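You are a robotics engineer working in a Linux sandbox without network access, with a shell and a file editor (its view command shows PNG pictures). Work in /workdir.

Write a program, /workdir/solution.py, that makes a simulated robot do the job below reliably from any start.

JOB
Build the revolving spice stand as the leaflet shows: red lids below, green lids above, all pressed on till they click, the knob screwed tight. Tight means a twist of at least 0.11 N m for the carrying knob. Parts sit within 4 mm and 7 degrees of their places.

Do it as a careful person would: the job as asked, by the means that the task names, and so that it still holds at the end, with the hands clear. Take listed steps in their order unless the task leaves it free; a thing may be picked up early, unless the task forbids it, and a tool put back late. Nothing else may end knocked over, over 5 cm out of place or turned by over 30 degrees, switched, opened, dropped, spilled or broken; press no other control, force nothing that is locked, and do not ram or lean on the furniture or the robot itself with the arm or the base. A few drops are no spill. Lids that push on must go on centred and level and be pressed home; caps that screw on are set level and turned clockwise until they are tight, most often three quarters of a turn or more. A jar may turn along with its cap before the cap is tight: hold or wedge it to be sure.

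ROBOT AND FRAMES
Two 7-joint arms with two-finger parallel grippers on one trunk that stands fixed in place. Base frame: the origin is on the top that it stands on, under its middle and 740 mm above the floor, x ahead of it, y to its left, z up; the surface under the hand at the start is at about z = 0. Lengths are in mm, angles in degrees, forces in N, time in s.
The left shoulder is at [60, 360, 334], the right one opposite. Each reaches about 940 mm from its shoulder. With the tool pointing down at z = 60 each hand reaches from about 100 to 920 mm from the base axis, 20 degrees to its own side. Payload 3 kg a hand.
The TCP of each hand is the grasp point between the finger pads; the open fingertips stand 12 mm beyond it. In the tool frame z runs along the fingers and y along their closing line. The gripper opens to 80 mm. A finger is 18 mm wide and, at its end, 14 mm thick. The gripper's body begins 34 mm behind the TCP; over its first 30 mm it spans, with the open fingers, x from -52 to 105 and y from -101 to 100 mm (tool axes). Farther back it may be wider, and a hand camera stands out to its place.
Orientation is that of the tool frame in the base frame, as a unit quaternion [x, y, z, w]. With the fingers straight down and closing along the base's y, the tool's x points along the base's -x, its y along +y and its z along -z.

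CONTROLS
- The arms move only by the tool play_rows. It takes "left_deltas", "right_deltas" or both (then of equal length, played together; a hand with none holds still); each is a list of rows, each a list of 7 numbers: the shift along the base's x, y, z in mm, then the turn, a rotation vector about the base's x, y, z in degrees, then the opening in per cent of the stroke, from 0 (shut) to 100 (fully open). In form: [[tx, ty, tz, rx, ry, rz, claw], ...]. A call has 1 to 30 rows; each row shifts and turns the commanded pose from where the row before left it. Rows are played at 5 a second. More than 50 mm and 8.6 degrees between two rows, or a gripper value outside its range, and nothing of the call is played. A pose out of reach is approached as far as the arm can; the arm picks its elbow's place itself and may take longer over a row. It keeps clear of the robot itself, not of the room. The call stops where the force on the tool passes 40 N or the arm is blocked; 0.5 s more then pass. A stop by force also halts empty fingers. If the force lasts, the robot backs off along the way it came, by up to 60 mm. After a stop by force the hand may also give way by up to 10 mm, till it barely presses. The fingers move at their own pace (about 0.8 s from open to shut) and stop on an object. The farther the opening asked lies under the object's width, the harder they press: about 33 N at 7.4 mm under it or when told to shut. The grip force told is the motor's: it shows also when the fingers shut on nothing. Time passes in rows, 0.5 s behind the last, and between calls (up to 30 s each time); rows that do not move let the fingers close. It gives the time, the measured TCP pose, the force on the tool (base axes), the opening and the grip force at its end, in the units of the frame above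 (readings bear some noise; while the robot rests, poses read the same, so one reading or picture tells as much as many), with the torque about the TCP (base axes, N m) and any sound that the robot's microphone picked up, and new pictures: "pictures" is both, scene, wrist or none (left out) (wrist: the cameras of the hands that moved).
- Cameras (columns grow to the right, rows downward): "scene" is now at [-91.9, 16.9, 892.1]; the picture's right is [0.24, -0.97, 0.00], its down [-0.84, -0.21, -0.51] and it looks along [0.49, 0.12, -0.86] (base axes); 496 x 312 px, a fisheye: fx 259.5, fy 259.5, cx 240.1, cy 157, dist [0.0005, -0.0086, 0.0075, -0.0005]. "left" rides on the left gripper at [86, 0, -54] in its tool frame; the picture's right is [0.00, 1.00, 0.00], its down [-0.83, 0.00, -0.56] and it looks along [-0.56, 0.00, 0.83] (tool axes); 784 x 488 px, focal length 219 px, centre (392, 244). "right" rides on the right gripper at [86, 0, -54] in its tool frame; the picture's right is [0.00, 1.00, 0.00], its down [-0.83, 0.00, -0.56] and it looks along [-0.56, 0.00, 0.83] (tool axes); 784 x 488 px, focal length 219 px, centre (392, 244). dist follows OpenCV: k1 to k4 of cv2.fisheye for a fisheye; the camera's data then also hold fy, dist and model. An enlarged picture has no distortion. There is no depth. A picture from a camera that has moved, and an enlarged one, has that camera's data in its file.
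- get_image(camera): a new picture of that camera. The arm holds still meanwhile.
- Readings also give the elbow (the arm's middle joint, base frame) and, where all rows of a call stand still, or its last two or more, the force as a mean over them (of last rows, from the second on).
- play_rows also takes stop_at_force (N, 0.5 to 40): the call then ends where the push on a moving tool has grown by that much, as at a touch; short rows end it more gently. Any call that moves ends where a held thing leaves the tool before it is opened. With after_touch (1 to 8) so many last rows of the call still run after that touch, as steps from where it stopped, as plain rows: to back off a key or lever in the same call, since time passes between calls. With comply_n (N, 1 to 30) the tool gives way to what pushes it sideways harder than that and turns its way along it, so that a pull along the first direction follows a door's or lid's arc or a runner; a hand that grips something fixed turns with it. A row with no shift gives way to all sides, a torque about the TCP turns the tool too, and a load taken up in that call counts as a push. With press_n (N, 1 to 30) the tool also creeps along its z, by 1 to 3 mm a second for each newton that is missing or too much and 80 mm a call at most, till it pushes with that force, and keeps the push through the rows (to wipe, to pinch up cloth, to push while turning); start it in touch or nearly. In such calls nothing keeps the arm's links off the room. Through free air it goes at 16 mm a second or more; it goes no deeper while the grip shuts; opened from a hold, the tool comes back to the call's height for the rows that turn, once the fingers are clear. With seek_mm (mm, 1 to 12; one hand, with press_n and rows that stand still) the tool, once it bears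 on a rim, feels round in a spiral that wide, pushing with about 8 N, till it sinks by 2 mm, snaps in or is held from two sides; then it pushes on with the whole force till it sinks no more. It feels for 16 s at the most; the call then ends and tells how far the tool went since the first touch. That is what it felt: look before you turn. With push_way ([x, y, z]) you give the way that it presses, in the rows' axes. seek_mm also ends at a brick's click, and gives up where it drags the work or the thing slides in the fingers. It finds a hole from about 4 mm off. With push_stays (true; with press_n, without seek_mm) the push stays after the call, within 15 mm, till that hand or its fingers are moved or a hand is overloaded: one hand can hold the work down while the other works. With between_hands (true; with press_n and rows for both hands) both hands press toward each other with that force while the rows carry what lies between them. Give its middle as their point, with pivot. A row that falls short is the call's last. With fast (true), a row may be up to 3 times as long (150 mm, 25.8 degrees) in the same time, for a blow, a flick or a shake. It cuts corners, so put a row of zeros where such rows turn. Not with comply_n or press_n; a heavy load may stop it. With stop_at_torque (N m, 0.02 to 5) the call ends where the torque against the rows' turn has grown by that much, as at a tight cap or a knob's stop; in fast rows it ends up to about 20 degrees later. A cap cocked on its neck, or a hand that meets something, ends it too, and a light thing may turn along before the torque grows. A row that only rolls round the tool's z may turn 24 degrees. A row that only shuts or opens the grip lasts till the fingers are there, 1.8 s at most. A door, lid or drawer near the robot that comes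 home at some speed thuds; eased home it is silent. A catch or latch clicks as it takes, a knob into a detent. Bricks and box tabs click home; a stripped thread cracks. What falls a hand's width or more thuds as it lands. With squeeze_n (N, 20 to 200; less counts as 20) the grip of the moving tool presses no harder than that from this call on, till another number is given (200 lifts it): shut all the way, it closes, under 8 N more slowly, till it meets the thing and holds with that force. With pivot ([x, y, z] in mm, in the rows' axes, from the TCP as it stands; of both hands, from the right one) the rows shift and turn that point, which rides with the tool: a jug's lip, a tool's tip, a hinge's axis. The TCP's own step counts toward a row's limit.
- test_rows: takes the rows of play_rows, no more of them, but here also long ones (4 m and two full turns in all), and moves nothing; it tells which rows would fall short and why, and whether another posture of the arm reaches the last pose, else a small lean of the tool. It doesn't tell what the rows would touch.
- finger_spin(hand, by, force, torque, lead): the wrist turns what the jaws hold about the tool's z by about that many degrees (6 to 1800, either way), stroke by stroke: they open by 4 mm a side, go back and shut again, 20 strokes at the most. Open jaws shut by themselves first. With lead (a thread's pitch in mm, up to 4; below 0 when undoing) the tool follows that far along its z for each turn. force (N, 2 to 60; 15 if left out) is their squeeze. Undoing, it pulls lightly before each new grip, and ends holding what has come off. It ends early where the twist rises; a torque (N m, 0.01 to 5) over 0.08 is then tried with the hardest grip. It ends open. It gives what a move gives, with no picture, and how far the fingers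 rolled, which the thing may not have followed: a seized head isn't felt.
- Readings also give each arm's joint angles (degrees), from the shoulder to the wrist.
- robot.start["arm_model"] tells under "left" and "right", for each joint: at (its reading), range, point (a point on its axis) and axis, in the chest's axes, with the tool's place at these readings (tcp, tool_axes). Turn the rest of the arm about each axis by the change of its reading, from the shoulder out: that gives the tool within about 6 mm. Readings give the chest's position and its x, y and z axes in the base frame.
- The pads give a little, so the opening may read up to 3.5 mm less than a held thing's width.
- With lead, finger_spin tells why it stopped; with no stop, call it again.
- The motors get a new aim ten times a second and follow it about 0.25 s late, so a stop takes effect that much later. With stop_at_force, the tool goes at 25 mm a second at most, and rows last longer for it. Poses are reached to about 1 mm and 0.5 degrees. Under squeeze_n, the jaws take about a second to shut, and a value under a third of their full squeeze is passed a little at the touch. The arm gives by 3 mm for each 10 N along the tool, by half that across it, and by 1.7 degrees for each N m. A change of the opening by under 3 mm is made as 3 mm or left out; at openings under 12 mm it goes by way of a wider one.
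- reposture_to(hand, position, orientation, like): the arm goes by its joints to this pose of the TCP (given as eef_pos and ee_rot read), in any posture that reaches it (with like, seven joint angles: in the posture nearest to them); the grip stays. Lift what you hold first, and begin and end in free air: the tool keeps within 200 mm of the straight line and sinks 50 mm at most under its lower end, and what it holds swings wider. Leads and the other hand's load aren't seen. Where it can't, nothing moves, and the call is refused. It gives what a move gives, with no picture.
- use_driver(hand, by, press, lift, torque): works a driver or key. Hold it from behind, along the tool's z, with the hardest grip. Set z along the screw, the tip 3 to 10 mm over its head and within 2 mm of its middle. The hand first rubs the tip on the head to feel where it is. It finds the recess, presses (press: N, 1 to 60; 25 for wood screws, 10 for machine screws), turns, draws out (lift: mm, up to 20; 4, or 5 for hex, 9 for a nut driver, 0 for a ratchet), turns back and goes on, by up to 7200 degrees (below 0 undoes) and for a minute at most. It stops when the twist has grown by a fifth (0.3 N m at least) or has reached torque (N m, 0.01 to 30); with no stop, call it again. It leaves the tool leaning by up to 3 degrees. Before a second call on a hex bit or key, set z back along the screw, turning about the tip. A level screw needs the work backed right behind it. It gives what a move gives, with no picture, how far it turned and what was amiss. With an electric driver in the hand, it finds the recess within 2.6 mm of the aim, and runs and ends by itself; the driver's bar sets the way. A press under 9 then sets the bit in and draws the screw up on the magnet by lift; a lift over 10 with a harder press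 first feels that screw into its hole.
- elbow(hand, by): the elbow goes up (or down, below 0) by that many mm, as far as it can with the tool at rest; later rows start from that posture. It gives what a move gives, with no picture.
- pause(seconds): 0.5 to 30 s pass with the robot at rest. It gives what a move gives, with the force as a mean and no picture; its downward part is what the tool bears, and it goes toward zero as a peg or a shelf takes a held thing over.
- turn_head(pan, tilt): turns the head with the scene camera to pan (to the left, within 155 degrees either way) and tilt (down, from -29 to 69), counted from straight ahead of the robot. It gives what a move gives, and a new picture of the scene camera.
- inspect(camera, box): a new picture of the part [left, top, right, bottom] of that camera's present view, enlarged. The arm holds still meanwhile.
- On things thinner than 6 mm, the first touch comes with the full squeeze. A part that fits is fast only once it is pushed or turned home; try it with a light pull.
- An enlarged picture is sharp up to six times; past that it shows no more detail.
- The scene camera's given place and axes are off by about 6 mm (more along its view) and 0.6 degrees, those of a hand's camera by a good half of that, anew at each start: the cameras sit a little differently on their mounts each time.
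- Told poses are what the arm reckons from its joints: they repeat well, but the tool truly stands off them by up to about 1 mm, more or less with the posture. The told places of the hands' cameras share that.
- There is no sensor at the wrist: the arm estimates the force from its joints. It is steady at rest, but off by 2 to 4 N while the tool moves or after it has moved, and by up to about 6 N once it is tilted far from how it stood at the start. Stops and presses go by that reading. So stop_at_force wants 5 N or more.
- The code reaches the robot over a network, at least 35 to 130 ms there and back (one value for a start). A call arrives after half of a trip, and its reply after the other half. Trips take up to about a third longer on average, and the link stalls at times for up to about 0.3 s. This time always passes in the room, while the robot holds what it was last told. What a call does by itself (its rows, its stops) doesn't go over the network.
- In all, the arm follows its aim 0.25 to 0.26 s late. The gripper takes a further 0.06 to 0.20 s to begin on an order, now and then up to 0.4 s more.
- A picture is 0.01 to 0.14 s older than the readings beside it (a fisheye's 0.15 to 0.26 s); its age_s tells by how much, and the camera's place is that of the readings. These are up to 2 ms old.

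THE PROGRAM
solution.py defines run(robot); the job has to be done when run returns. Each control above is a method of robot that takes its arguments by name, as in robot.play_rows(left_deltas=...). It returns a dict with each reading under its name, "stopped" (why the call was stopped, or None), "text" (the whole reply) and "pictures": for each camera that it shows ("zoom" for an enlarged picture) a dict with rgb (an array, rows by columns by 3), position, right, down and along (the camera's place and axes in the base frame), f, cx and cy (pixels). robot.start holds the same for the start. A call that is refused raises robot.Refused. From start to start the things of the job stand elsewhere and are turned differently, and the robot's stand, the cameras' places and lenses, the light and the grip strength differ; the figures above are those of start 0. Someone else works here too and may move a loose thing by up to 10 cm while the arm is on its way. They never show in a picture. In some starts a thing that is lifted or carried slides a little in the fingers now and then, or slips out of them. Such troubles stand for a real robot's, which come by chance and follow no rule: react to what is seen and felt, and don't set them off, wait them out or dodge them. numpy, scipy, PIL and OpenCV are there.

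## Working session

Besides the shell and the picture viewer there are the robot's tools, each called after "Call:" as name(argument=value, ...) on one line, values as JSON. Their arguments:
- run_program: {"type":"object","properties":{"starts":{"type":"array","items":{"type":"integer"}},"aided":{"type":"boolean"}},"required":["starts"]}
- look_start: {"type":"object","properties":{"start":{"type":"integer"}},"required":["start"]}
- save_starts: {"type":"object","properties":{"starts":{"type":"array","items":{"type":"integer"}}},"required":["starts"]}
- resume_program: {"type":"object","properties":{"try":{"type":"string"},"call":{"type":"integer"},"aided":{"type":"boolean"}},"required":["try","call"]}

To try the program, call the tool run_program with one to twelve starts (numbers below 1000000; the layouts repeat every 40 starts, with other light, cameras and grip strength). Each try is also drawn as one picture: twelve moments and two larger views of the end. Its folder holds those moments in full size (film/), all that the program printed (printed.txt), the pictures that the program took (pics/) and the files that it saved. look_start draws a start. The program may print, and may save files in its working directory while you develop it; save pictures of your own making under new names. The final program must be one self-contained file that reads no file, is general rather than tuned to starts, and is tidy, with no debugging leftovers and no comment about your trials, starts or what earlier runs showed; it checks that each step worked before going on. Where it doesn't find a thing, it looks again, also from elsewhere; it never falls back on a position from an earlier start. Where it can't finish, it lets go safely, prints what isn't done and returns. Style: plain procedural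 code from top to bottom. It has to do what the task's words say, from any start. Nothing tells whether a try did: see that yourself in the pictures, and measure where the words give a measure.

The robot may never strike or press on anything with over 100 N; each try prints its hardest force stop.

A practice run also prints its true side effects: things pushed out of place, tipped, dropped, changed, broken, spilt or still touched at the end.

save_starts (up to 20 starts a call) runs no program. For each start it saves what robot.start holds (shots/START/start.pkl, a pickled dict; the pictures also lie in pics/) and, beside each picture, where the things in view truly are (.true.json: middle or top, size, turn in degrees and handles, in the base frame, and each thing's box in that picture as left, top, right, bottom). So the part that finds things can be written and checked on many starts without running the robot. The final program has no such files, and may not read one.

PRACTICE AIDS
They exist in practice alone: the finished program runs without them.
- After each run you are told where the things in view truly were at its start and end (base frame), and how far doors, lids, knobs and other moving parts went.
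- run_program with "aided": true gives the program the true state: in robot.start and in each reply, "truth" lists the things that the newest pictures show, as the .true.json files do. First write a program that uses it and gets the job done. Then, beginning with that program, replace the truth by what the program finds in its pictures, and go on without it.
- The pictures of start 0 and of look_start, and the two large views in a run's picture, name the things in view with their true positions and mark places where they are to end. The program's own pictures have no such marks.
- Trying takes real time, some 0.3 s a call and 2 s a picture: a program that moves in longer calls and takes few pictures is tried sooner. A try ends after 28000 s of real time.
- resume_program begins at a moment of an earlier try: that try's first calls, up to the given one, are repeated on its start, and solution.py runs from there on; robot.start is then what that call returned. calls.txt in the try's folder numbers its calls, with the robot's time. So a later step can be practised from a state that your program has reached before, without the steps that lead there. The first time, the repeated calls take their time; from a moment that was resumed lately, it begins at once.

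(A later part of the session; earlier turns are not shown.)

View /workdir/tmp/a.png

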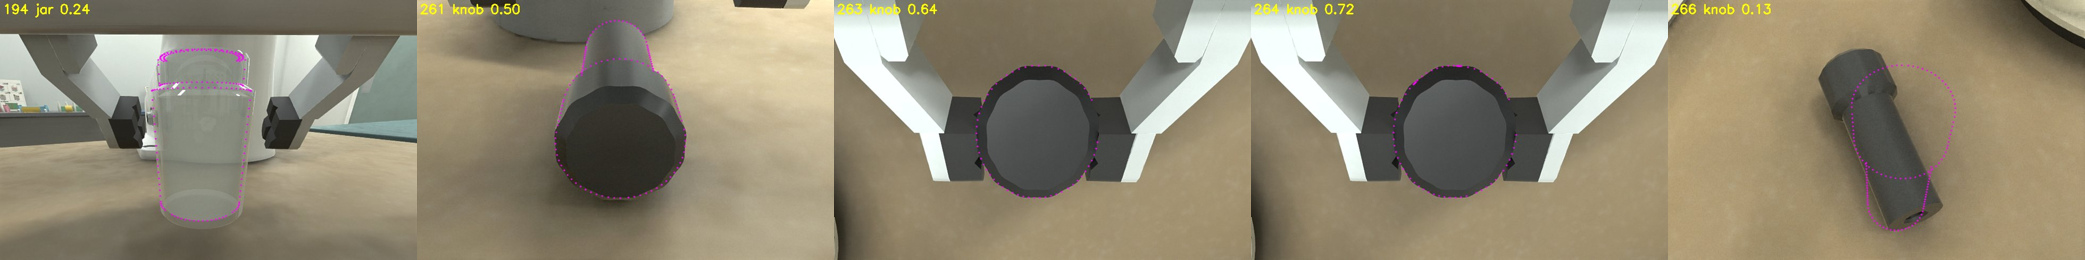

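```bash
cd /workdir; wc -l src/*.py; cat src/00_head.py src/05_parts.py src/10_geometry.py src/20_robot.py
```

```text
   35 src/00_head.py
   51 src/05_parts.py
  105 src/10_geometry.py
  102 src/20_robot.py
  154 src/30_room.py
  256 src/40_vision.py
  225 src/50_survey.py
  316 src/60_handling.py
  227 src/70_steps.py
   70 src/80_begin.py
 1541 total
"""Builds the revolving spice stand in the order of its leaflet.

Units are mm, degrees and N. A part is a dict with its kind, the middle of its
underside p and its rotation R (z along its axis), both in the base frame.
"""
from itertools import product

import cv2
import numpy as np
from scipy import ndimage
from scipy.optimize import least_squares
from scipy.spatial import cKDTree
from scipy.spatial.distance import cdist
from scipy.spatial.transform import Rotation

SIDE = {'left': 1, 'right': -1}
OTHER = {'left': 'right', 'right': 'left'}
UP = np.array([0.0, 0.0, 1.0])
STANDING, LYING, INVERTED = range(3)
STROKE = 80.0
JOINT_RANGE = np.array([[-164, 164], [-99, 99], [-164, 164], [6, 174],
                        [-164, 164], [-33, 179], [-209, 119]], float)
PARKED = np.array([0, -25, 0, 85, 0, 90, -45], float)

state = {}


class Failed(Exception):
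    """A step that went wrong, so that the table has to be looked over again."""


class Blocked(Failed):
    """A plan that proved impossible before anything was touched."""


# ------------------------------------------------------------------- parts

# Profiles (radius, height) from the middle of the underside to the middle of the top.
LID = [(0, 0), (22.67, 0), (22.67, 16.5), (21.2, 18), (0, 18)]
PROFILE = {
    'foot': [(0, 0), (67.7, 0), (67.7, 9.3), (66, 11), (0, 11)],
    'rod': [(0, 162), (3.95, 162), (2.96, 163), (0, 163)],
    'carousel': [(0, 0), (81.85, 0), (81.85, 4.2), (0, 4.2)],
    'jar': [(0, 0), (19.7, 0), (21.9, 2.2), (21.9, 56), (18.4, 58), (18.4, 67), (17.45, 68), (0, 68)],
    'red lid': LID,
    'green lid': LID,
    'spacer': [(0, 0), (11.95, 0), (11.95, 70), (0, 70)],
    'knob': [(0, 0), (11.95, 0), (11.95, 52.5), (15.8, 56.3), (15.8, 74.1), (12.7, 77.2), (0, 77.2)],
}
RADIUS = {kind: max(r for r, _ in profile) for kind, profile in PROFILE.items()}
HEIGHT = {kind: profile[-1][1] for kind, profile in PROFILE.items()} | {'carousel': 30.0}
COUNT = {'carousel': 2, 'red lid': 4, 'green lid': 4, 'knob': 1, 'spacer': 1, 'jar': 8}

CUP_CIRCLE, CUP_OUTSIDE, CUP_INSIDE, CUP_RIM, CUP_FLOOR = 54.0, 26.15, 24.65, 16.0, 4.2
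HUB, BORE = 12.95, 4.5
CUPS = CUP_CIRCLE * np.array([[1, 0, 0], [0, 1, 0], [-1, 0, 0], [0, -1, 0]])
ROD_TOP, TIER = 163.0, 100.0

# Height of each part's underside in the lower tier; the upper one stands TIER higher.
SEAT = {'foot': 0.0, 'carousel': 20.0, 'jar': 24.2, 'red lid': 82.0, 'green lid': 82.0, 'spacer': 50.0, 'knob': 50.0}

# The parts as solid cylinders: radius, lowest and highest z, and the x and y of the axis.
PIECES = {kind: [(RADIUS[kind], 0, HEIGHT[kind], 0, 0)] for kind in PROFILE} | {
    'foot': [(68, 0, 11, 0, 0), (21, 11, 20, 0, 0), (4, 20, ROD_TOP, 0, 0)],
    'carousel': [(82, 0, CUP_FLOOR, 0, 0), (HUB, 0, 30, 0, 0), *((CUP_OUTSIDE, 0, CUP_RIM, x, y) for x, y, _ in CUPS)],
    'jar': [(22, 0, 56, 0, 0), (18.4, 56, 68, 0, 0)],
    'rod': [(4, ROD_TOP - 2, ROD_TOP, 0, 0)],
    'knob': [(12, 0, 54, 0, 0), (16, 54, 77, 0, 0)],
}

# Round edges on the parts' tops: radius, middle, reach and step in degrees from the side
# of the eye, and 1 where the inside is the brighter.
MARKS = {
    'rod': [(3.95, 162 * UP, 180, 6, 1), (2.96, 163 * UP, 180, 6, 1)],
    'spacer': [(11.95, 70 * UP, 85, 3, 1), (BORE, 70 * UP, 180, 12, -1)],
    'jar': [(17.45, 68 * UP, 180, 4, 1), (15.9, 68 * UP, 180, 3, -1), (18.4, 58 * UP, 80, 3, -1), (21.9, 56 * UP, 80, 3, 1)],
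    'carousel': [(BORE, 30 * UP, 180, 12, -1), (HUB, 30 * UP, 180, 6, 1)] + [
        (radius, cup + CUP_RIM * UP, 180, 6, sign) for cup in CUPS for radius, sign in ((CUP_OUTSIDE, 1), (CUP_INSIDE, -1))],
}

# Weights on the logarithms of red, green and blue that make a part brighter than its ground.
TINT = {'foot': (-1, -0.2, 0.7), 'knob': (-1, -0.2, 0.7), 'rod': (0.33, 0.33, 0.33),
        'carousel': (0.2, 0.3, 0.5), 'spacer': (-0.3, 0.3, 0.8), 'jar': (-1.2, 0.15, 1.65),
        'red lid': (1, -0.7, -0.3), 'green lid': (-1, 1, 0)}


# ---------------------------------------------------------------- geometry

def unit(v):
    return v / np.maximum(np.linalg.norm(v, axis=-1, keepdims=True), 1e-9)


def about(axis, angle):
    """Rotation by an angle about x (0), y (1) or z (2)."""
    c, s = np.cos(np.radians(angle)), np.sin(np.radians(angle))
    i, j = (axis + 1) % 3, (axis + 2) % 3
    R = np.eye(3)
    R[i, i], R[i, j], R[j, i], R[j, j] = c, -s, s, c
    return R


def turn_of(R):
    return Rotation.from_matrix(R).as_rotvec(degrees=True)


def turned(vector):
    return Rotation.from_rotvec(vector, degrees=True).as_matrix()


def level(angle):
    """Level unit vector(s) at these angles from the x axis."""
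    a = np.radians(angle)
    return np.stack([np.cos(a), np.sin(a), 0 * a], -1)


def bearing(v):
    return np.degrees(np.arctan2(v[..., 1], v[..., 0]))


def lean(axis):
    """Angle of a unit vector from straight up."""
    return np.degrees(np.arccos(np.clip(axis[2], -1, 1)))


def apart(a, b):
    return float(np.linalg.norm((a - b)[:2]))


def pointing(yaw, tilt=0.0):
    """Tool rotation, fingers down. The camera looks toward yaw; a tilt raises it."""
    return about(2, yaw) @ about(1, 180 + tilt)


def attitude(part):
    return round(lean(part['R'][:, 2]) / 90)


def middle_of(part):
    return part['p'] + part['R'][:, 2] * HEIGHT[part['kind']] / 2


def resting(kind, spot, how=STANDING, yaw=0.0):
    """A part on the table with its middle over a spot. Lying, it has its top toward yaw and its x downward."""
    R = about(2, yaw) @ about(1, 85.9 if (kind, how) == ('knob', LYING) else 90 * how)
    height = HEIGHT[kind] / 2 if how != LYING else 14.5 if kind == 'knob' else RADIUS[kind]
    return {'kind': kind, 'p': spot + height * UP - R[:, 2] * HEIGHT[kind] / 2, 'R': R}


# -------------------------------------------------------------- kinematics

def shoulder(hand):
    return np.array([60.0, 360.0 * SIDE[hand], 334.0])


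def forward(hand, q):
    """Tool position and rotation, elbow and wrist at these joint readings."""
    s = -SIDE[hand]
    R = about(2, s * q[0]) @ about(1, q[1]) @ about(2, s * q[2])
    elbow = shoulder(hand) + R @ [82.5, 0, 316]
    R = R @ about(1, q[3])
    wrist = elbow + R @ [-82.5, 0, 384]
    R = R @ about(2, s * q[4]) @ about(1, q[5])
    return wrist + R @ [-88, 0, 207], R @ about(2, s * q[6]), elbow, wrist


def posture(hand, p, R):
    """Joints that reach a pose with the elbow upright and room to spare, or None."""
    s = -SIDE[hand]
    q7 = np.arange(-195.0, 106.0)
    x6 = level(-s * q7) @ R.T
    y6 = np.cross(R[:, 2], x6)
    span = p - 207 * R[:, 2] + 88 * x6 - shoulder(hand)
    length = np.linalg.norm(span, axis=1)
    upper, fore = np.hypot(316, 82.5), np.hypot(384, 82.5)
    at_elbow = np.clip((upper ** 2 + fore ** 2 - length ** 2) / (2 * upper * fore), -1, 1)
    at_shoulder = np.clip((upper ** 2 + length ** 2 - fore ** 2) / (2 * upper * length), -1, 1)
    q1 = bearing(span)
    q2 = np.arccos(span[:, 2] / length) - np.arccos(at_shoulder) - np.arctan2(82.5, 316)
    q4 = np.pi - np.arccos(at_elbow) + np.arctan2(82.5, 316) + np.arctan2(82.5, 384)
    forearm = level(q1) * np.sin(q2 + q4)[:, None] + UP * np.cos(q2 + q4)[:, None]
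    y4 = level(q1 + 90)
    q5 = np.arctan2((np.cross(y4, y6) * forearm).sum(1), (y4 * y6).sum(1))
    q6 = np.arctan2(-(forearm * x6).sum(1), forearm @ R[:, 2])
    q = np.stack([s * q1, *np.degrees([q2, 0 * q2, q4, s * q5, q6]), q7], 1)
    good = ((q > JOINT_RANGE[:, 0] + 3) & (q < JOINT_RANGE[:, 1] - 3)).all(1)
    good &= (length < upper + fore - 15) & (abs(q[:, 0]) < 125) & (abs(q[:, 4]) < 110)
    miss = abs((forearm * y6).sum(1))
    good &= miss < 0.012
    return q[np.where(good, miss + abs(q5) / 30, 1).argmin()] if good.any() else None


# ------------------------------------------------------------- robot calls

def call(control, **arguments):
    reply = getattr(state['robot'], control)(**arguments)
    state['now'].update(reply)
    return reply


def pose(hand):
    now = state['now']
    return (np.array(now[hand + '_eef_pos'], float),
            Rotation.from_quat(now[hand + '_ee_rot']).as_matrix())


def joints(hand):
    return np.array(state['now'][hand + '_joint angles'], float)


def opening(hand):
    return state['now'][hand + '_opening']


def carried(hand):
    """The part that a hand holds, in the base frame, or None."""
    load = state['load'][hand]
    p, R = pose(hand)
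    return load and {**load, 'p': p + R @ load['p'], 'R': R @ load['R']}


def take_up(hand, part):
    """Notes where a part sits in the hand."""
    p, R = pose(hand)
    state['load'][hand] = {'kind': part['kind'], 'p': (part['p'] - p) @ R, 'R': R.T @ part['R']}


def between(a, b, step=45.0, turn=8.0):
    """Poses on the straight way from pose a to pose b."""
    shift, spin = b[0] - a[0], turn_of(b[1] @ a[1].T)
    n = int(np.ceil(max(np.linalg.norm(shift) / step, np.linalg.norm(spin) / turn, 1)))
    return [(a[0] + shift * i / n, turned(spin * i / n) @ a[1]) for i in range(1, n + 1)]


def rows_for(hand, poses):
    """Rows through the poses, in the tenths that the robot plays, and the pose where they end."""
    p, R = state['aim'][hand]
    rows = []
    for next_p, next_R in poses:
        shift, turn = np.round(next_p - p, 1), np.round(turn_of(next_R @ R.T), 1)
        rows.append([*shift.tolist(), *turn.tolist(), 100 * state['gap'][hand] / STROKE])
        p, R = p + shift, turned(turn) @ R
    return rows, (p, R)


def in_reach(hand, poses):
    stride = int(np.ceil(len(poses) / 30))
    rows = rows_for(hand, poses[::-1][::stride][::-1])[0]
    return 'fall short' not in call('test_rows', **{hand + '_deltas': rows})['text']


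def play(hand, poses, may_stop=False, **options):
    """Moves through the poses and gives the last reply."""
    for i in range(0, len(poses), 30):
        rows, end = rows_for(hand, poses[i:i + 30])
        reply = call('play_rows', **{hand + '_deltas': rows}, **options)
        strayed = np.linalg.norm(pose(hand)[0] - end[0]) > 6
        state['aim'][hand] = pose(hand) if reply['stopped'] or strayed or 'press_n' in options else end
        if state['load'][hand] and opening(hand) < state['grip'][hand]['width'] - 8:
            state['load'][hand] = None
            raise Failed(f'the {hand} hand lost its load')
        if not may_stop and (reply['stopped'] or strayed):
            raise Failed(f"the {hand} hand stopped short: {reply['stopped']}")
        if reply['stopped']:
            break
    return reply


def glide(hand, p, R=None, step=45.0, **options):
    aim = state['aim'][hand]
    return play(hand, between(aim, (p, aim[1] if R is None else R), step), **options)


def rise(hand, by, step=45.0, **options):
    return glide(hand, state['aim'][hand][0] + by * UP, step=step, **options)


def jaws(hand, gap, **options):
    state['gap'][hand] = float(np.clip(gap, 0, STROKE))
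    return play(hand, [state['aim'][hand]], **options)


def reposture(hand, p, R, q):
    """Goes by the joints to a pose close by, which also sets the elbow upright."""
    try:
        reply = call('reposture_to', hand=hand, position=p.tolist(), like=q.tolist(),
                     orientation=Rotation.from_matrix(R).as_quat().tolist())
    except state['robot'].Refused:
        return
    state['aim'][hand] = pose(hand) if reply['stopped'] else (p, R)
    if reply['stopped']:
        raise Failed(f"the {hand} hand stopped short: {reply['stopped']}")
```

```bash
cd /workdir; cat src/60_handling.py
```

```text
# ------------------------------------------------------ taking and carrying

TILTS = (0, 15, -15, 30, -30, 38, 46, 54, 65)
SLANTS = (-45, 70, 62, -52, 82, 89, -86, -65, 115, 135, -110)
THREADED = ('carousel', 'spacer', 'knob')
MEETING = np.array([500.0, 0.0, 400.0])

# Where the fingers take a part: its width there, their height on it, and how far
# they stay off its axis when it lies.
GRIP = {'knob': (31.5, 69, 1.3), 'jar': (44, 46, 4), 'spacer': (24, 67, 6.5),
        'red lid': (45.6, 16.5, 5), 'green lid': (45.6, 16.5, 5)}
BY_ENDS = {'jar': 13, 'spacer': 6}


def grip_at(x, z, yaw, tilt, width, play=8.0):
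    """The tool's pose in a part's frame, the width that it grips, and how much wider it opens on each side."""
    return {'p': np.array([x, 0, z]), 'R': pointing(yaw, tilt), 'tilt': tilt, 'width': width, 'play': play}


def grip_by_ends(kind, tilt, roll):
    """A grip along the axis of a lying part."""
    R = about(2, tilt) @ about(1, 90) @ about(2, roll)
    return {'p': HEIGHT[kind] / 2 * UP - BY_ENDS[kind] * R[:, 2], 'R': R,
            'tilt': 95 + abs(tilt + 1) + roll / 180, 'width': HEIGHT[kind], 'play': (STROKE - HEIGHT[kind]) / 2}


def grips(part, goal):
    """The ways to hold a part that is to go to a goal, the better ones first."""
    kind = part['kind']
    tilts = TILTS if 'tier' not in goal else TILTS[:1 if kind == 'knob' else 3 if kind in THREADED else 5]
    if kind == 'carousel' and goal.get('tier') == 0:
        return [grip_at(CUP_CIRCLE, 17.3 + abs(tilt) / 8, yaw, tilt, 2 * CUP_OUTSIDE, 4)
                for tilt in tilts for yaw in (180 + 35, 180 - 35)]
    if kind == 'carousel':
        return [grip_at(0, 24, 45, tilt, 2 * HUB, 5) for tilt in tilts]
    width, z, off = GRIP[kind]
    if attitude(part) == LYING:
        z = min(z, HEIGHT[kind] - 12) if kind in THREADED else z
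        found = [grip_at(-off, z, 180 * (tilt > 0), tilt, width) for tilt in SLANTS]
        return found + [grip_by_ends(kind, tilt, roll) for tilt in (0, 30, -30) for roll in (90, -90) if kind in BY_ENDS]
    found = [grip_at(0, z, 0, tilt, width) for tilt in tilts]
    if kind.endswith('lid'):
        lowest = [max(1.7 + level(abs(tilt)) @ [12, 9, 0], 4 + level(tilt) @ [-42, 52, 0]) for tilt in tilts]
        found = [grip_at(0, z, 0, tilt, width) for z, tilt in zip(lowest, tilts) if z < 22]
    if attitude(part) == INVERTED:
        over = about(0, 180)
        return [{**grip, 'p': HEIGHT[kind] * UP + over @ grip['p'], 'R': over @ grip['R']} for grip in found]
    return found


def alike(part):
    """The turns about its axis that leave a part as good as it was."""
    if part['kind'] == 'carousel' and part.get('tier') != 0:
        return range(0, 360, 90)
    return (0, 12, -12) if attitude(part) == LYING else range(0, 360, 15)


def clear_height(part):
    """How far over its place a part is held while the hand looks."""
    if 'tier' not in part:
        return 75.0
    if part['kind'] in THREADED:
        return ROD_TOP + 30 - part['p'][2]
    return 85.0 if part['kind'] == 'jar' else 60.0


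def stances(hand, part, grip, cloud):
    """The tool poses that hold a part in its place and can be reached from above, the best first."""
    found = []
    gap, over = grip['width'] + 2 * grip['play'], clear_height(part)
    close_by = cloud[(abs(cloud - part['p'])[:, :2] < 260).all(1)]
    for turn in alike(part):
        frame = part['R'] @ about(2, turn)
        p, R = part['p'] + frame @ grip['p'], frame @ grip['R']
        drop = np.clip(3 - (p[2] + (HAND_CORNERS @ R[2]).min()), 0, part.get('may drop', 0))
        way = UP if 'tier' in part or lean(-R[:, 2]) < 35 else unit(0.3 * UP - R[:, 2])
        p, top = p + drop * UP, p + over * way
        if part['kind'] == 'spacer' and 'tier' in part:
            p[2] = ROD_TOP - 29
        ends = [posture(hand, end, R) for end in (p, top)] if R[2, 2] < 0 else [None]
        if any(q is None for q in ends) or abs(ends[0] - ends[1]).max() > 70:
            continue
        room = 20
        for at in np.linspace(p, top, int(over / 30) + 2):
            room = min(room, hand_gap(at, R, gap, close_by)) if room > 2 else room
        if room > 2:
            room = min(room, *(arm_gap(hand, q, cloud) - 3 for q in ends))
        if room > 2:
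            spare = min(np.minimum(q - JOINT_RANGE[:, 0], JOINT_RANGE[:, 1] - q).min() for q in ends)
            merit = 4 * np.log(room) + 0.15 * min(spare, 30) - 0.01 * abs(ends[0][6] + 45) - 0.5 * drop
            merit -= 0.5 * abs(turn) * (attitude(part) == LYING)
            found.append({'p': p, 'R': R, 'over': top, 'way': way, 'drop': drop, 'merit': merit})
    return sorted(found, key=lambda stance: -stance['merit'])


def best_plan(parts, goal):
    """The best way to bring one of the parts to a goal with one hand, or None."""
    best = {'merit': -np.inf}
    everything, puts = obstacles(), {}
    for rank in range(len(SLANTS) + 6):
        for part in parts:
            for grip in grips(part, goal)[rank:rank + 1]:
                for hand in SIDE:
                    key = hand, rank, attitude(part)
                    if key not in puts:
                        puts[key] = stances(hand, goal, grip, everything)
                    merit = puts[key][0]['merit'] - 0.25 * abs(grip['tilt']) if puts[key] else -np.inf
                    hopeless = merit + 15.5 <= best['merit'] or any(
                        (hand, grip['tilt']) == tried[:2] and apart(middle_of(part), tried[2]) < 15 for tried in state['no way'])
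                    takes = [] if hopeless else stances(hand, part, grip, obstacles(part))
                    if takes and merit + takes[0]['merit'] > best['merit']:
                        best = {'hand': hand, 'part': part, 'grip': grip, 'merit': merit + takes[0]['merit']}
        if best['merit'] > 21 and rank % 2 == 0:
            break
    return best if 'hand' in best else None


def hover(hand, part, grip, cloud):
    """Goes over a part's place, turned so that the hand can come down there. Gives that stance, or None."""
    for stance in stances(hand, part, grip, cloud)[:6]:
        if travel(hand, stance['over'], stance['R'], [(stance['p'], stance['R'])]):
            state['way'][hand] = stance['way']
            return stance
    return None


def locate(hand, part):
    """Fits a loose part anew from where the hand is."""
    how = attitude(part)
    angles = range(-45, 45, 3) if part['kind'] == 'carousel' else range(-9, 10, 3) if how == LYING else [0]
    guesses = swung(part, angles, pivot=middle_of(part))
    picture = picture_of(hand, part, 15)
    seen = fit(picture, part, ON_TABLE, 12, guesses)
    if seen['match'] < 0.4:
        raise Failed(f"the {part['kind']} is not where it was")
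    part.update(right_way(picture, {**seen, 'R': seen['R'] if len(guesses) > 1 else part['R']}))
    if attitude(part) != how:
        raise Blocked(f"the {part['kind']} is the other way up")


def check_still(hand, part):
    """Makes sure that a part has stayed where the hand is going."""
    seen = inspect_part(hand, part, ON_TABLE, 8)
    if seen['match'] < 0.25 or apart(middle_of(seen), middle_of(part)) > 5.5:
        raise Failed(f"the {part['kind']} has moved")


def lower(hand, by, force=7.0, step=5.0):
    """Goes down until it has gone that far or touches. Tells whether it touched."""
    return bool(rise(hand, -by, step, may_stop=True, stop_at_force=force)['stopped'])


def open_for(hand, grip):
    state['grip'][hand], state['gap'][hand] = grip, grip['width'] + 2 * grip['play']


def close_on(hand, part):
    jaws(hand, 0)
    if not -5 < opening(hand) - state['grip'][hand]['width'] < 2:
        raise Failed(f"the fingers did not close on the {part['kind']}")
    take_up(hand, part)


def pick(hand, part, grip):
    """Grips a part and lifts it."""
    park(OTHER[hand])
    open_for(hand, grip)
    takes = []
    for _ in range(3):
        stance = None if takes else hover(hand, part, grip, obstacles(part))
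        if stance:
            locate(hand, part)
            takes = [take for take in stances(hand, part, grip, obstacles(part))
                     if np.linalg.norm(turn_of(take['R'] @ stance['R'].T)) < 12]
    if not takes:
        state['no way'].append((hand, grip['tilt'], middle_of(part)))
        raise Blocked(f"the {hand} hand finds no way to the {part['kind']}")
    take = takes[0]
    glide(hand, take['p'] + 45 * take['way'], take['R'])
    check_still(hand, part)
    glide(hand, take['p'], step=15, may_stop=True, stop_at_force=9)
    if np.linalg.norm(pose(hand)[0] - take['p']) > 8:
        raise Failed(f"the fingers met something at the {part['kind']}")
    check_still(hand, part)
    close_on(hand, part)
    state['loose'] = [other for other in state['loose'] if other is not part]
    rise(hand, 10)
    glide(hand, take['over'], step=20)


def check_load(hand):
    """Looks how the part really sits in the fingers."""
    p, R = pose(hand)
    load = carried(hand)
    picture = picture_of(hand, load, 13)
    best = fit(picture, load, IN_HAND, 0.3, frame=R)
    for search, tipped, enough in ((6, 4, 0.45), (12, 24, 0.55)):
        seen = fit(picture, load, IN_HAND, search, swung(load, range(-tipped, tipped + 1, 2), R[:, 1], p), R)
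        best = seen if seen['match'] > max(best['match'] + 0.08, enough) else best
    if best['match'] > 0.45:
        take_up(hand, best)


def check_grip(hand):
    """Makes sure that the part has not slid too far in the fingers to be fitted."""
    check_load(hand)
    load, grip = state['load'][hand], state['grip'][hand]
    aside = abs(np.linalg.norm((load['p'] @ load['R'])[:2]) - grip['p'][0])
    tipped = lean(grip['R'] @ load['R'][:, 2])
    if max(1.6 * aside, tipped) > (4 if load['kind'] == 'knob' else 10):
        raise Failed(f"the {load['kind']} has slid in the fingers")


def line_up(hand, p, axis=UP, step=20.0):
    """Sets the held part's axis and brings the middle of its underside to p."""
    load, R = state['load'][hand], state['aim'][hand][1]
    R = turned(np.degrees(np.cross(R @ load['R'][:, 2], axis))) @ R
    glide(hand, p - R @ load['p'], R, step)


def let_go(hand, by=75.0):
    """Opens the fingers and draws the hand back the way it came."""
    state['load'][hand] = None
    jaws(hand, state['grip'][hand]['width'] + 2 * state['grip'][hand]['play'])
    glide(hand, state['aim'][hand][0] + by * state['way'][hand], step=20)


def free_places(part):
    """Places on the table with room all round a part, the handiest first. A lying part is to stand if it can."""
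    spots = GRID[50:215:8, 60:475:8].reshape(-1, 3)
    room = cKDTree(obstacles(part)[:, :2]).query(spots[:, :2])[0]
    merit = np.minimum(room, 110) - 0.1 * np.linalg.norm(spots - [400, 0, 0], axis=1)
    chosen = []
    for i in np.argsort(-merit):
        if room[i] > RADIUS[part['kind']] + 20 and all(apart(spots[i], c) > 70 for c in chosen + [part['p']]):
            chosen.append(spots[i])
    ways = [(INVERTED if attitude(part) == INVERTED else STANDING, 0)]
    ways += [(LYING, yaw) for yaw in range(0, 360, 60) if attitude(part) == LYING]
    return [{**resting(part['kind'], spot, *way), 'may drop': 16} for way in ways for spot in chosen[:8]]


def put_down(hand, places):
    """Sets the held part on the first of the places that the hand can reach."""
    for place in places:
        stance = hover(hand, place, state['grip'][hand], obstacles())
        if stance:
            check_load(hand)
            line_up(hand, place['p'] + (stance['drop'] + 12) * UP, place['R'][:, 2])
            lower(hand, 12 if stance['drop'] else 14, 6)
            let_go(hand)
            state['loose'].append({**place, 'may drop': 0})
            return
    raise Failed(f'the {hand} hand finds no place to put its load down')


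def turn_over(hand):
    """Passes a part that is held on its head to the other hand, which sets it down the right way up."""
    other, across = OTHER[hand], level(-90.0 * SIDE[hand])
    upright = resting(state['load'][hand]['kind'], MEETING * [1, 1, 0])
    grip = grips(upright, upright)[0]
    if not travel(hand, MEETING, np.stack([UP, np.cross(across, UP), across], 1)):
        raise Failed(f'the {hand} hand finds no way to the {other} one')
    state['way'].update({hand: -across, other: across})
    check_load(hand)
    part = carried(hand)
    p = part['p'] + grip['p'][2] * part['R'][:, 2]
    R = np.stack([level(180.0), np.cross(level(180.0), across), -across], 1)
    open_for(other, grip)
    if not travel(other, p + 70 * across, R, [(p, R)]):
        raise Failed(f'the {other} hand finds no way to the {hand} one')
    glide(other, p, step=15, stop_at_force=9)
    close_on(other, part)
    let_go(hand, 70)
    park(hand)
    put_down(other, free_places(upright))


def can_grip(part, cloud):
    return any(stances(hand, part, grip, cloud) for grip in grips(part, part) for hand in SIDE)


def move_aside(part):
    """Sets a part in a free place, rightly up if it can. Tells whether it did."""
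    places = free_places(part) if can_grip(part, obstacles(part)) else []
    for i, place in enumerate(places):
        plan = best_plan([part], place)
        if plan:
            pick(plan['hand'], part, plan['grip'])
            if attitude(part) == INVERTED and plan['grip']['tilt'] == 0:
                turn_over(plan['hand'])
            else:
                put_down(plan['hand'], places[i:])
            return True
    return False


def make_way(wanted):
    """Rights or moves one of the wanted parts so that it can be gripped, or else one of their neighbours."""
    def distance(part):
        return min(apart(middle_of(part), middle_of(other)) for other in wanted)

    for part in sorted(state['loose'], key=distance):
        if distance(part) < RADIUS[part['kind']] + 150 and move_aside(part):
            return
    raise Failed(f"no {wanted[0]['kind']} is in reach")


def hemmed_in(part):
    """Whether the stand will have grown into the way of the hands by the time that a part is due."""
    if 'hemmed in' not in part:
        height = 103 if part['kind'] in ('carousel', 'red lid', 'spacer') else 203
        stand = state['axis'] + np.concatenate([column(84, 0, height), column(10, 0, ROD_TOP)])
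        part['hemmed in'] = not can_grip(part, np.concatenate([OWN, state['furniture'], stand]))
    return part['hemmed in']
```

```bash
cd /workdir; cat src/70_steps.py src/80_begin.py src/30_room.py
```

```text
# -------------------------------------------------------- building the stand

ORDER = (('carousel', 0), ('jar', 0), ('red lid', 0), ('spacer', 0),
         ('carousel', 1), ('jar', 1), ('green lid', 1), ('knob', 1))
TWIST, PITCH = 0.17, 1.25


def place_of(kind, tier, cup=None):
    """Where a part belongs on the stand as that stands now."""
    R = about(2, state['yaw'][tier])
    p = state['axis'] + (SEAT[kind] + TIER * tier) * UP + (0 if cup is None else R @ CUPS[cup])
    return {'kind': kind, 'tier': tier, 'cup': cup, 'p': p, 'R': R}


def renewed(place):
    return place_of(place['kind'], place['tier'], place['cup'])


def open_places():
    """The places that are still empty, step by step of the leaflet."""
    filled = {(part['kind'], part['tier'], part['cup']) for part in state['built']}
    steps = [[place_of(kind, tier, cup) for cup in ([None] if kind in THREADED else range(4))
              if (kind, tier, cup) not in filled] for kind, tier in ORDER]
    return [places for places in steps if places]


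def sight_stand(hand):
    """Fits the stand anew by its highest carousel, or by its foot."""
    part = [part for part in state['built'] if part['kind'] in ('foot', 'carousel')][-1]
    bare = part['kind'] == 'foot'
    for search in (10, 30):
        guesses = swung(part, [0] if bare else range(-42, 45, 3))
        seen = inspect_part(hand, part, ON_TABLE if bare else ON_STAND, search, guesses)
        if seen['match'] > 0.5:
            break
    if seen['match'] < 0.35:
        raise Failed('the stand is not where it was')
    state['axis'] = seen['p'] * [1, 1, 0]
    if not bare:
        state['yaw'][part['tier']:] = bearing(seen['R'][:, 0])
    state['built'] = [renewed(part) for part in state['built']]


def sight_rod(hand):
    """Brings the camera over the stand, clear of the held part, and gives the rod's axis."""
    p, R = state['aim'][hand]
    load = state['load'][hand]
    clear = max(72, load['p'][0] + RADIUS[load['kind']] + 25)
    travel(hand, p + (state['axis'] - p - R @ [clear, 0, MOUNT[2]]) * [1, 1, 0] + 10 * UP, R)
    sight_stand(hand)
    rod = inspect_part(hand, {'kind': 'rod', 'p': state['axis'], 'R': np.eye(3)}, (3, 3, 0.3, 0.001, 0.001, 0.001), 3)
    axis = rod['p'] * [1, 1, 0] if rod['match'] > 0.6 else state['axis']
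    if not travel(hand, p, R):
        raise Failed(f'the {hand} hand finds no way back to the rod')
    return axis


def height_of(hand):
    return carried(hand)['p'][2]


def thread(hand):
    """Brings the bore of the held part over the end of the rod."""
    for _ in range(3):
        axis = sight_rod(hand)
        check_grip(hand)
        inward = (pose(hand)[0] - carried(hand)['p']) * [1, 1, 0] / CUP_CIRCLE
        line_up(hand, axis + 0.5 * inward + (ROD_TOP + 4) * UP, unit(UP - 0.008 * inward))
        lower(hand, 13, 8)
        check_load(hand)
        if height_of(hand) < ROD_TOP - 3 and apart(carried(hand)['p'], axis) < 4:
            return
        rise(hand, 40, 20)
    raise Failed(f"the {carried(hand)['kind']} does not go onto the rod")


def slide_on(hand, goal):
    """Lowers a carousel or the spacer down the rod, as far as the rod's end lets the hand go."""
    thread(hand)
    way = height_of(hand) - goal['p'][2] + 1
    if apart(pose(hand)[0], goal['p']) < 20:
        way = min(way, pose(hand)[0][2] - ROD_TOP + 29)
    lower(hand, way, 9)
    if goal['kind'] == 'carousel':
        state['yaw'][goal['tier']:] = bearing(carried(hand)['R'][:, 0])
    let_go(hand, goal['p'][2] + clear_height(goal) - height_of(hand))


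def seat_jar(hand, goal):
    for _ in range(3):
        sight_stand(hand)
        check_grip(hand)
        seat = renewed(goal)['p']
        line_up(hand, seat + 84 * UP)
        lower(hand, 86, 6)
        if height_of(hand) < seat[2] + 4:
            return let_go(hand, 85)
        rise(hand, seat[2] + 85 - height_of(hand), 20)
    raise Failed('the jar does not go into its cup')


def press(hand, seat):
    """Presses a lid down in rising steps while it is near its seat. Tells whether it snapped."""
    for force in (6, 12, 20, 27, 33):
        lower(hand, height_of(hand) - seat + 14, force)
        if 'snap' in state['now']['text']:
            return True
        if height_of(hand) > seat + 5:
            break
    return False


def press_lid(hand, goal):
    for _ in range(3):
        sight_stand(hand)
        jar = place_of('jar', goal['tier'], goal['cup'])
        seen = inspect_part(hand, jar, ON_STAND, 4)
        jar = seen if seen['match'] > 0.35 else jar
        check_grip(hand)
        line_up(hand, jar['p'] + 73 * jar['R'][:, 2], jar['R'][:, 2])
        if press(hand, goal['p'][2]):
            return let_go(hand, 60)
        rise(hand, goal['p'][2] + 60 - height_of(hand), 20)
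    raise Failed(f"the {goal['kind']} did not click")


def tighten(hand):
    """Spins the knob between the fingers until it twice stops them with its twist."""
    state['load'][hand] = None
    stops = 0
    for by in (1800, 360, 360, 360, 180, 180):
        reply = call('finger_spin', hand=hand, by=90 if stops else by, force=15, torque=TWIST, lead=PITCH)
        state['aim'][hand] = pose(hand)
        stops = stops + 1 if 'twist' in (reply['stopped'] or '') else 0
        if stops > 1 and reply['fingers rolled'] < 20:
            return let_go(hand, 60)
    raise Failed('the knob does not get tight')


def screw_on(hand, goal):
    thread(hand)
    tighten(hand)


def find_at(hand, goal, search=4):
    """Fits the part that belongs in a place."""
    guesses = swung(goal, range(-42, 45, 3)) if goal['kind'] == 'carousel' else None
    if goal['kind'] == 'knob':
        guesses = [(goal['p'] + height * UP, goal['R']) for height in range(0, 10, 3)]
    return inspect_part(hand, goal, UNBOUND, search, guesses)


def sits(seen, goal):
    miss = seen['p'] - goal['p']
    return seen['match'] > 0.4 and np.linalg.norm(miss) < 3.8 and abs(miss[2]) < 2 and lean(seen['R'][:, 2]) < 5


def confirm(hand, goal):
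    """Counts a part as built if the camera sees it in its place."""
    if not sits(find_at(hand, renewed(goal)), renewed(goal)):
        sight_stand(hand)
        if not sits(find_at(hand, renewed(goal)), renewed(goal)):
            raise Failed(f"the {goal['kind']} is not seen in its place")
    state['built'].append(renewed(goal))
    state['pending'] = None


def mount(hand, goal):
    """Brings the held part to its place and fixes it there."""
    kind = goal['kind']
    if not hover(hand, goal, state['grip'][hand], obstacles()):
        return put_down(hand, free_places(carried(hand)))
    state['pending'] = goal
    {'carousel': slide_on, 'spacer': slide_on, 'jar': seat_jar, 'knob': screw_on}.get(kind, press_lid)(hand, goal)
    confirm(hand, goal)


def add_part(places):
    """Fills one of the places, or makes way for that."""
    kind = places[0]['kind']
    parts = [part for part in state['loose'] if part['kind'] == kind]
    if not parts:
        raise Failed(f'no {kind} is to be seen')
    for part in state['loose']:
        if len(state['built']) < 16 and hemmed_in(part) and move_aside(part):
            return
    for goal in places:
        plan = best_plan([part for part in parts if attitude(part) == STANDING], goal)
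        if plan:
            pick(plan['hand'], plan['part'], plan['grip'])
            return mount(plan['hand'], goal)
    make_way(parts)


def review(goal):
    """Looks whether a part has been left at the place where a trouble arose, and finishes it."""
    kind, grip = goal['kind'], grips(goal, goal)[0]
    for hand in sorted(SIDE, key=lambda hand: apart(shoulder(hand), goal['p']), reverse=state['surveys'] % 2 == 1):
        park(OTHER[hand])
        open_for(hand, grip)
        stance = hover(hand, goal, grip, obstacles())
        if stance:
            break
    else:
        raise Failed(f'the place of the {kind} is out of reach')
    sight_stand(hand)
    goal = renewed(goal)
    seen = find_at(hand, goal, 10)
    if seen['match'] < 0.45:
        state['pending'] = None
    elif kind == 'knob' or kind.endswith('lid'):
        glide(hand, seen['p'] + (grip['p'][2] + 40) * UP)
        lower(hand, 40, 9)
        if kind == 'knob':
            tighten(hand)
        else:
            close_on(hand, seen)
            press(hand, goal['p'][2])
            let_go(hand, 60)
        confirm(hand, goal)
    elif sits(seen, goal):
        confirm(hand, goal)
    else:
        pick(hand, {'kind': kind, 'p': seen['p'], 'R': np.eye(3)}, grip)
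        mount(hand, goal)


# --------------------------------------------------------------- the whole

def begin(robot):
    state.update({
        'robot': robot, 'now': dict(robot.start), 'loose': [], 'built': [], 'pending': None, 'no way': [],
        'axis': np.zeros(3), 'yaw': np.zeros(2), 'furniture': np.zeros((0, 3)), 'walls': (900, -700, 800),
        'surveys': 0, 'calibrated': [], 'camera fix': {hand: np.zeros(6) for hand in SIDE},
        'focal': {hand: robot.start['pictures'][hand]['f'] for hand in SIDE},
        'gap': dict.fromkeys(SIDE, STROKE), 'way': dict.fromkeys(SIDE, UP),
        'grip': dict.fromkeys(SIDE), 'load': dict.fromkeys(SIDE)})
    state['aim'] = {hand: pose(hand) for hand in SIDE}


def free_hands():
    """Sets down what the hands hold and draws them up."""
    for hand in sorted(SIDE, key=lambda hand: bool(state['load'][hand])):
        if state['load'][hand]:
            park(OTHER[hand])
            rise(hand, max(0, 100 - pose(hand)[0][2]), 20, may_stop=True)
            put_down(hand, free_places(carried(hand)))
        elif state['grip'][hand] and pose(hand)[0][2] < 300:
            let_go(hand)
        state['grip'][hand] = None
        upright = posture(hand, *pose(hand))
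        if upright is not None and abs(joints(hand) - upright)[2] > 8:
            reposture(hand, *pose(hand), upright)


def build():
    """Looks the table over and goes on with the stand until it is whole."""
    free_hands()
    shots = survey()
    if len(state['calibrated']) < 2:
        take_stock(shots, ['carousel'])
    for hand in reversed(SIDE):
        if hand not in state['calibrated']:
            calibrate(hand)
    take_stock(shots, COUNT)
    if state['pending']:
        review(renewed(state['pending']))
    for _ in range(60):
        if not open_places():
            return
        try:
            add_part(open_places()[0])
        except Blocked as trouble:
            print(f'Planning anew: {trouble}.')
    raise Failed('the work does not get on')


def run(robot):
    begin(robot)
    setbacks = []
    while setbacks.count(len(state['built'])) < 8:
        try:
            build()
            break
        except (Failed, robot.Refused) as trouble:
            print(f'Looking again: {trouble}.')
            setbacks.append(len(state['built']))
    try:
        free_hands()
        for hand in sorted(SIDE, key=lambda hand: pose(hand)[0][2]):
            park(hand)
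    except (Failed, robot.Refused) as trouble:
        print(f'The hands are not clear: {trouble}.')
    missing = [place['kind'] for places in open_places() for place in places]
    print('Not done: ' + ', '.join(missing) + '.' if missing else 'The stand is built and its knob is tight.')
# ---------------------------------------------------------- keeping clear

# The hand as rounded boxes in the tool frame: middle, half sizes, corner radius about z.
HAND = np.array([[0, 0, -49, 20, 103, 15, 8], [0, 0, -82, 27, 104, 18, 15],
                 [-41, 0, -64, 11, 18, 22, 0], [95, 0, -66, 21, 17, 21, 0],
                 [54, 0, -84, 26, 9, 12, 0], [0, 0, -180, 44, 44, 80, 44],
                 [0, -62, -140, 30, 30, 24, 22], [0, 75, -118, 12, 32, 14, 8]], float)
CORNERS = np.array([[x, y, z] for x in (-1, 1) for y in (-1, 1) for z in (-1, 1)], float)
HAND_CORNERS = (HAND[:, None, :3] + HAND[:, None, 3:6] * CORNERS).reshape(-1, 3)


def column(radius, low, high, x=0.0, y=0.0):
    """Points on the side and the ends of an upright cylinder."""
    def ring(r, z):
        return level(np.linspace(0, 360, int(0.8 * r) + 4, endpoint=False)) * r + [x, y, z]
    side = [ring(radius, z) for z in np.linspace(low, high, int((high - low) / 11) + 2)]
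    ends = [ring(r, z) for r in np.arange(0, radius - 4, 10) for z in (low, high)]
    return np.concatenate(side + ends)


OWN = np.concatenate([column(48, 0, 500, -5, 0)] + [
    column(radius, low, high, x, y + side) for y in (360, -360) for radius, low, high, x, side in (
        (72, 0, 140, 60, 0), (95, 0, 25, 30, 0), (60, 140, 400, 60, 0), (58, 230, 400, 60, 72), (58, 230, 400, 60, -72))])


def points_of(part):
    return part['p'] + np.concatenate([column(*piece) for piece in PIECES[part['kind']]]) @ part['R'].T


def standing(without=None):
    return [part for part in state['loose'] + state['built'] if part is not without]


def obstacles(without=None):
    """Points on everything that stands on the table, the robot's own feet included."""
    return np.concatenate([OWN, state['furniture']] + [points_of(part) for part in standing(without)])


def box_gap(points, boxes):
    """Least distance from the points to rounded boxes, below zero inside one."""
    least, points = 30.0, np.ascontiguousarray(points.T)
    for box in boxes:
        d = abs(points - box[:3, None]) - box[3:6, None]
        x, y, z = d[:, (d < 30).all(0)]
        x, y = x + box[6], y + box[6]
        side = np.hypot(np.maximum(x, 0), np.maximum(y, 0)) + np.minimum(np.maximum(x, y), 0) - box[6]
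        gaps = np.hypot(np.maximum(side, 0), np.maximum(z, 0)) + np.minimum(np.maximum(side, z), 0)
        least = gaps.min(initial=least)
    return least


def wall_gap(points):
    back, right, left = state['walls']
    return min(back - points[:, 0].max(), points[:, 1].min() - right, left - points[:, 1].max())


def hand_gap(p, R, gap, cloud, load=None):
    """Clearance of the hand, opened by gap, and of its load."""
    cloud = cloud[(abs(cloud[:, 0] - p[0]) < 300) & (abs(cloud[:, 1] - p[1]) < 300) & (cloud[:, 2] > p[2] - 130)]
    fingers = [[0, s * (gap / 2 + y), z, 10, wide, 11.5, 3]
               for s in (1, -1) for y, z, wide in ((7.5, 0.5, 7.5), (15, -22.5, 13.5))]
    corners = p + HAND_CORNERS @ R.T
    least = min(box_gap((cloud - p) @ R, np.vstack([HAND, fingers])), wall_gap(corners), corners[:, 2].min())
    if load is not None:
        r, half = RADIUS[load['kind']], HEIGHT[load['kind']] / 2
        inside = ((cloud - p) @ R - load['p']) @ load['R']
        least = min(least, box_gap(inside, np.array([[0, 0, half, r, r, half, r]])))
    return least


def arm_gap(hand, q, cloud):
    """Clearance of the wrist, the forearm and the elbow, which may swing out on the way."""
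    p, R, elbow, wrist = forward(hand, q)
    axle = 65 * np.cross(R[:, 2], unit(p - 207 * R[:, 2] - wrist))
    balls = np.array([wrist + axle, wrist - axle] + [wrist + f * (elbow - wrist) for f in (0, 0.25, 0.5, 1)])
    radii = np.array([58, 58, 70, 72, 72, 100])
    cloud = cloud[cloud[:, 2] > (balls[:, 2] - radii).min() - 30]
    cloud = cloud[np.hypot(*(cloud - shoulder(hand)).T[:2]) > 132]
    nearest = cdist(balls, cloud).min(1, initial=200)
    return min(min(gap, wall_gap(ball[None]), ball[2]) - r for gap, ball, r in zip(nearest, balls, radii))


def sweep(hand, q0, q1):
    """Joint sets on the way from q0 to q1, a row apart."""
    for n in range(max(1, int(abs(q1 - q0).max() / 12)), 200):
        way = [q0 + (q1 - q0) * i / n for i in range(n + 1)]
        poses = [forward(hand, q) for q in way]
        if all(np.linalg.norm(a[0] - b[0]) < 44 and np.trace(a[1] @ b[1].T) > 1 + 2 * np.cos(np.radians(7.2))
               for a, b in zip(poses, poses[1:])):
            break
    return way[1:]


def raised(hand, p, R, height, pull):
    """A posture over p at that height, pulled toward the open table and drawn in or out as the arm needs."""
    p = p + pull * unit(([420, 220 * SIDE[hand], 0] - p) * [1, 1, 0])
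    outward = unit((p - shoulder(hand)) * [1, 1, 0])
    for shift in (0, 30, -30, 60, -60, 100, -100):
        q = posture(hand, np.array([p[0], p[1], max(p[2], height)]) + shift * outward, R)
        if q is not None:
            return q
    return None


def routes(hand, p, R, q, margin):
    """Ways to a pose that stay clear of everything, each as low as it can be; only their ends may be narrow."""
    cloud, load = obstacles(), state['load'][hand]
    here, q0 = state['aim'][hand], joints(hand)
    gap = max(opening(hand), state['gap'][hand])

    def room(q):
        return min(hand_gap(*forward(hand, q)[:2], gap, cloud, load), arm_gap(hand, q, cloud))

    first, last = room(q0), room(q)
    for narrow, *pulls in product((0, 4, 9), (0, 150), (0, 150)) if last >= margin else ():
        for height in (0, 150, 210, 270, 330, 400, 480):
            stops = [raised(hand, *end, height, pull) for end, pull in zip((here, (p, R)), pulls)
                     if end[0][2] < height - 10 or pull]
            stops = [q0] + [s for s in stops if s is not None] + [q]
            way = [step for a, b in zip(stops, stops[1:]) for step in sweep(hand, a, b)]
            rows = np.arange(len(way) - 1)
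            needed = np.minimum(*[min(end - 2, 3 if narrow else 20) + 2 * np.maximum(away - narrow, 0)
                                  for end, away in ((first, rows), (last, rows[::-1]))])
            if all(room(way[i]) >= min(20, needed[i]) for i in sorted(rows, key=lambda i: i % 3)):
                poses = [forward(hand, step)[:2] for step in way[:-1]]
                yield [c for a, b in zip([here] + poses, poses + [(p, R)]) for c in between(a, b, 49, 8.3)]
                break


def travel(hand, p, R, then=(), q=None, margin=2.0):
    """Goes round all obstacles to a pose that is clear by margin, if the poses in then can follow.

    Tells whether it did.
    """
    q = posture(hand, p, R) if q is None else q
    for way in () if q is None else routes(hand, p, R, q, margin):
        if in_reach(hand, way + list(then)):
            play(hand, way)
            if abs(joints(hand) - q).max() > 8:
                reposture(hand, p, R, q)
            return True
    return False


def park(hand):
    """Folds an arm up, out of the other one's way."""
    if abs(joints(hand) - PARKED)[[1, 3, 5]].max() < 8:
        return
    p, R = forward(hand, PARKED)[:2]
    if not travel(hand, p, R, q=PARKED):
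        rise(hand, max(0, 330 - pose(hand)[0][2]), may_stop=True)
        reposture(hand, p, R, PARKED)
```

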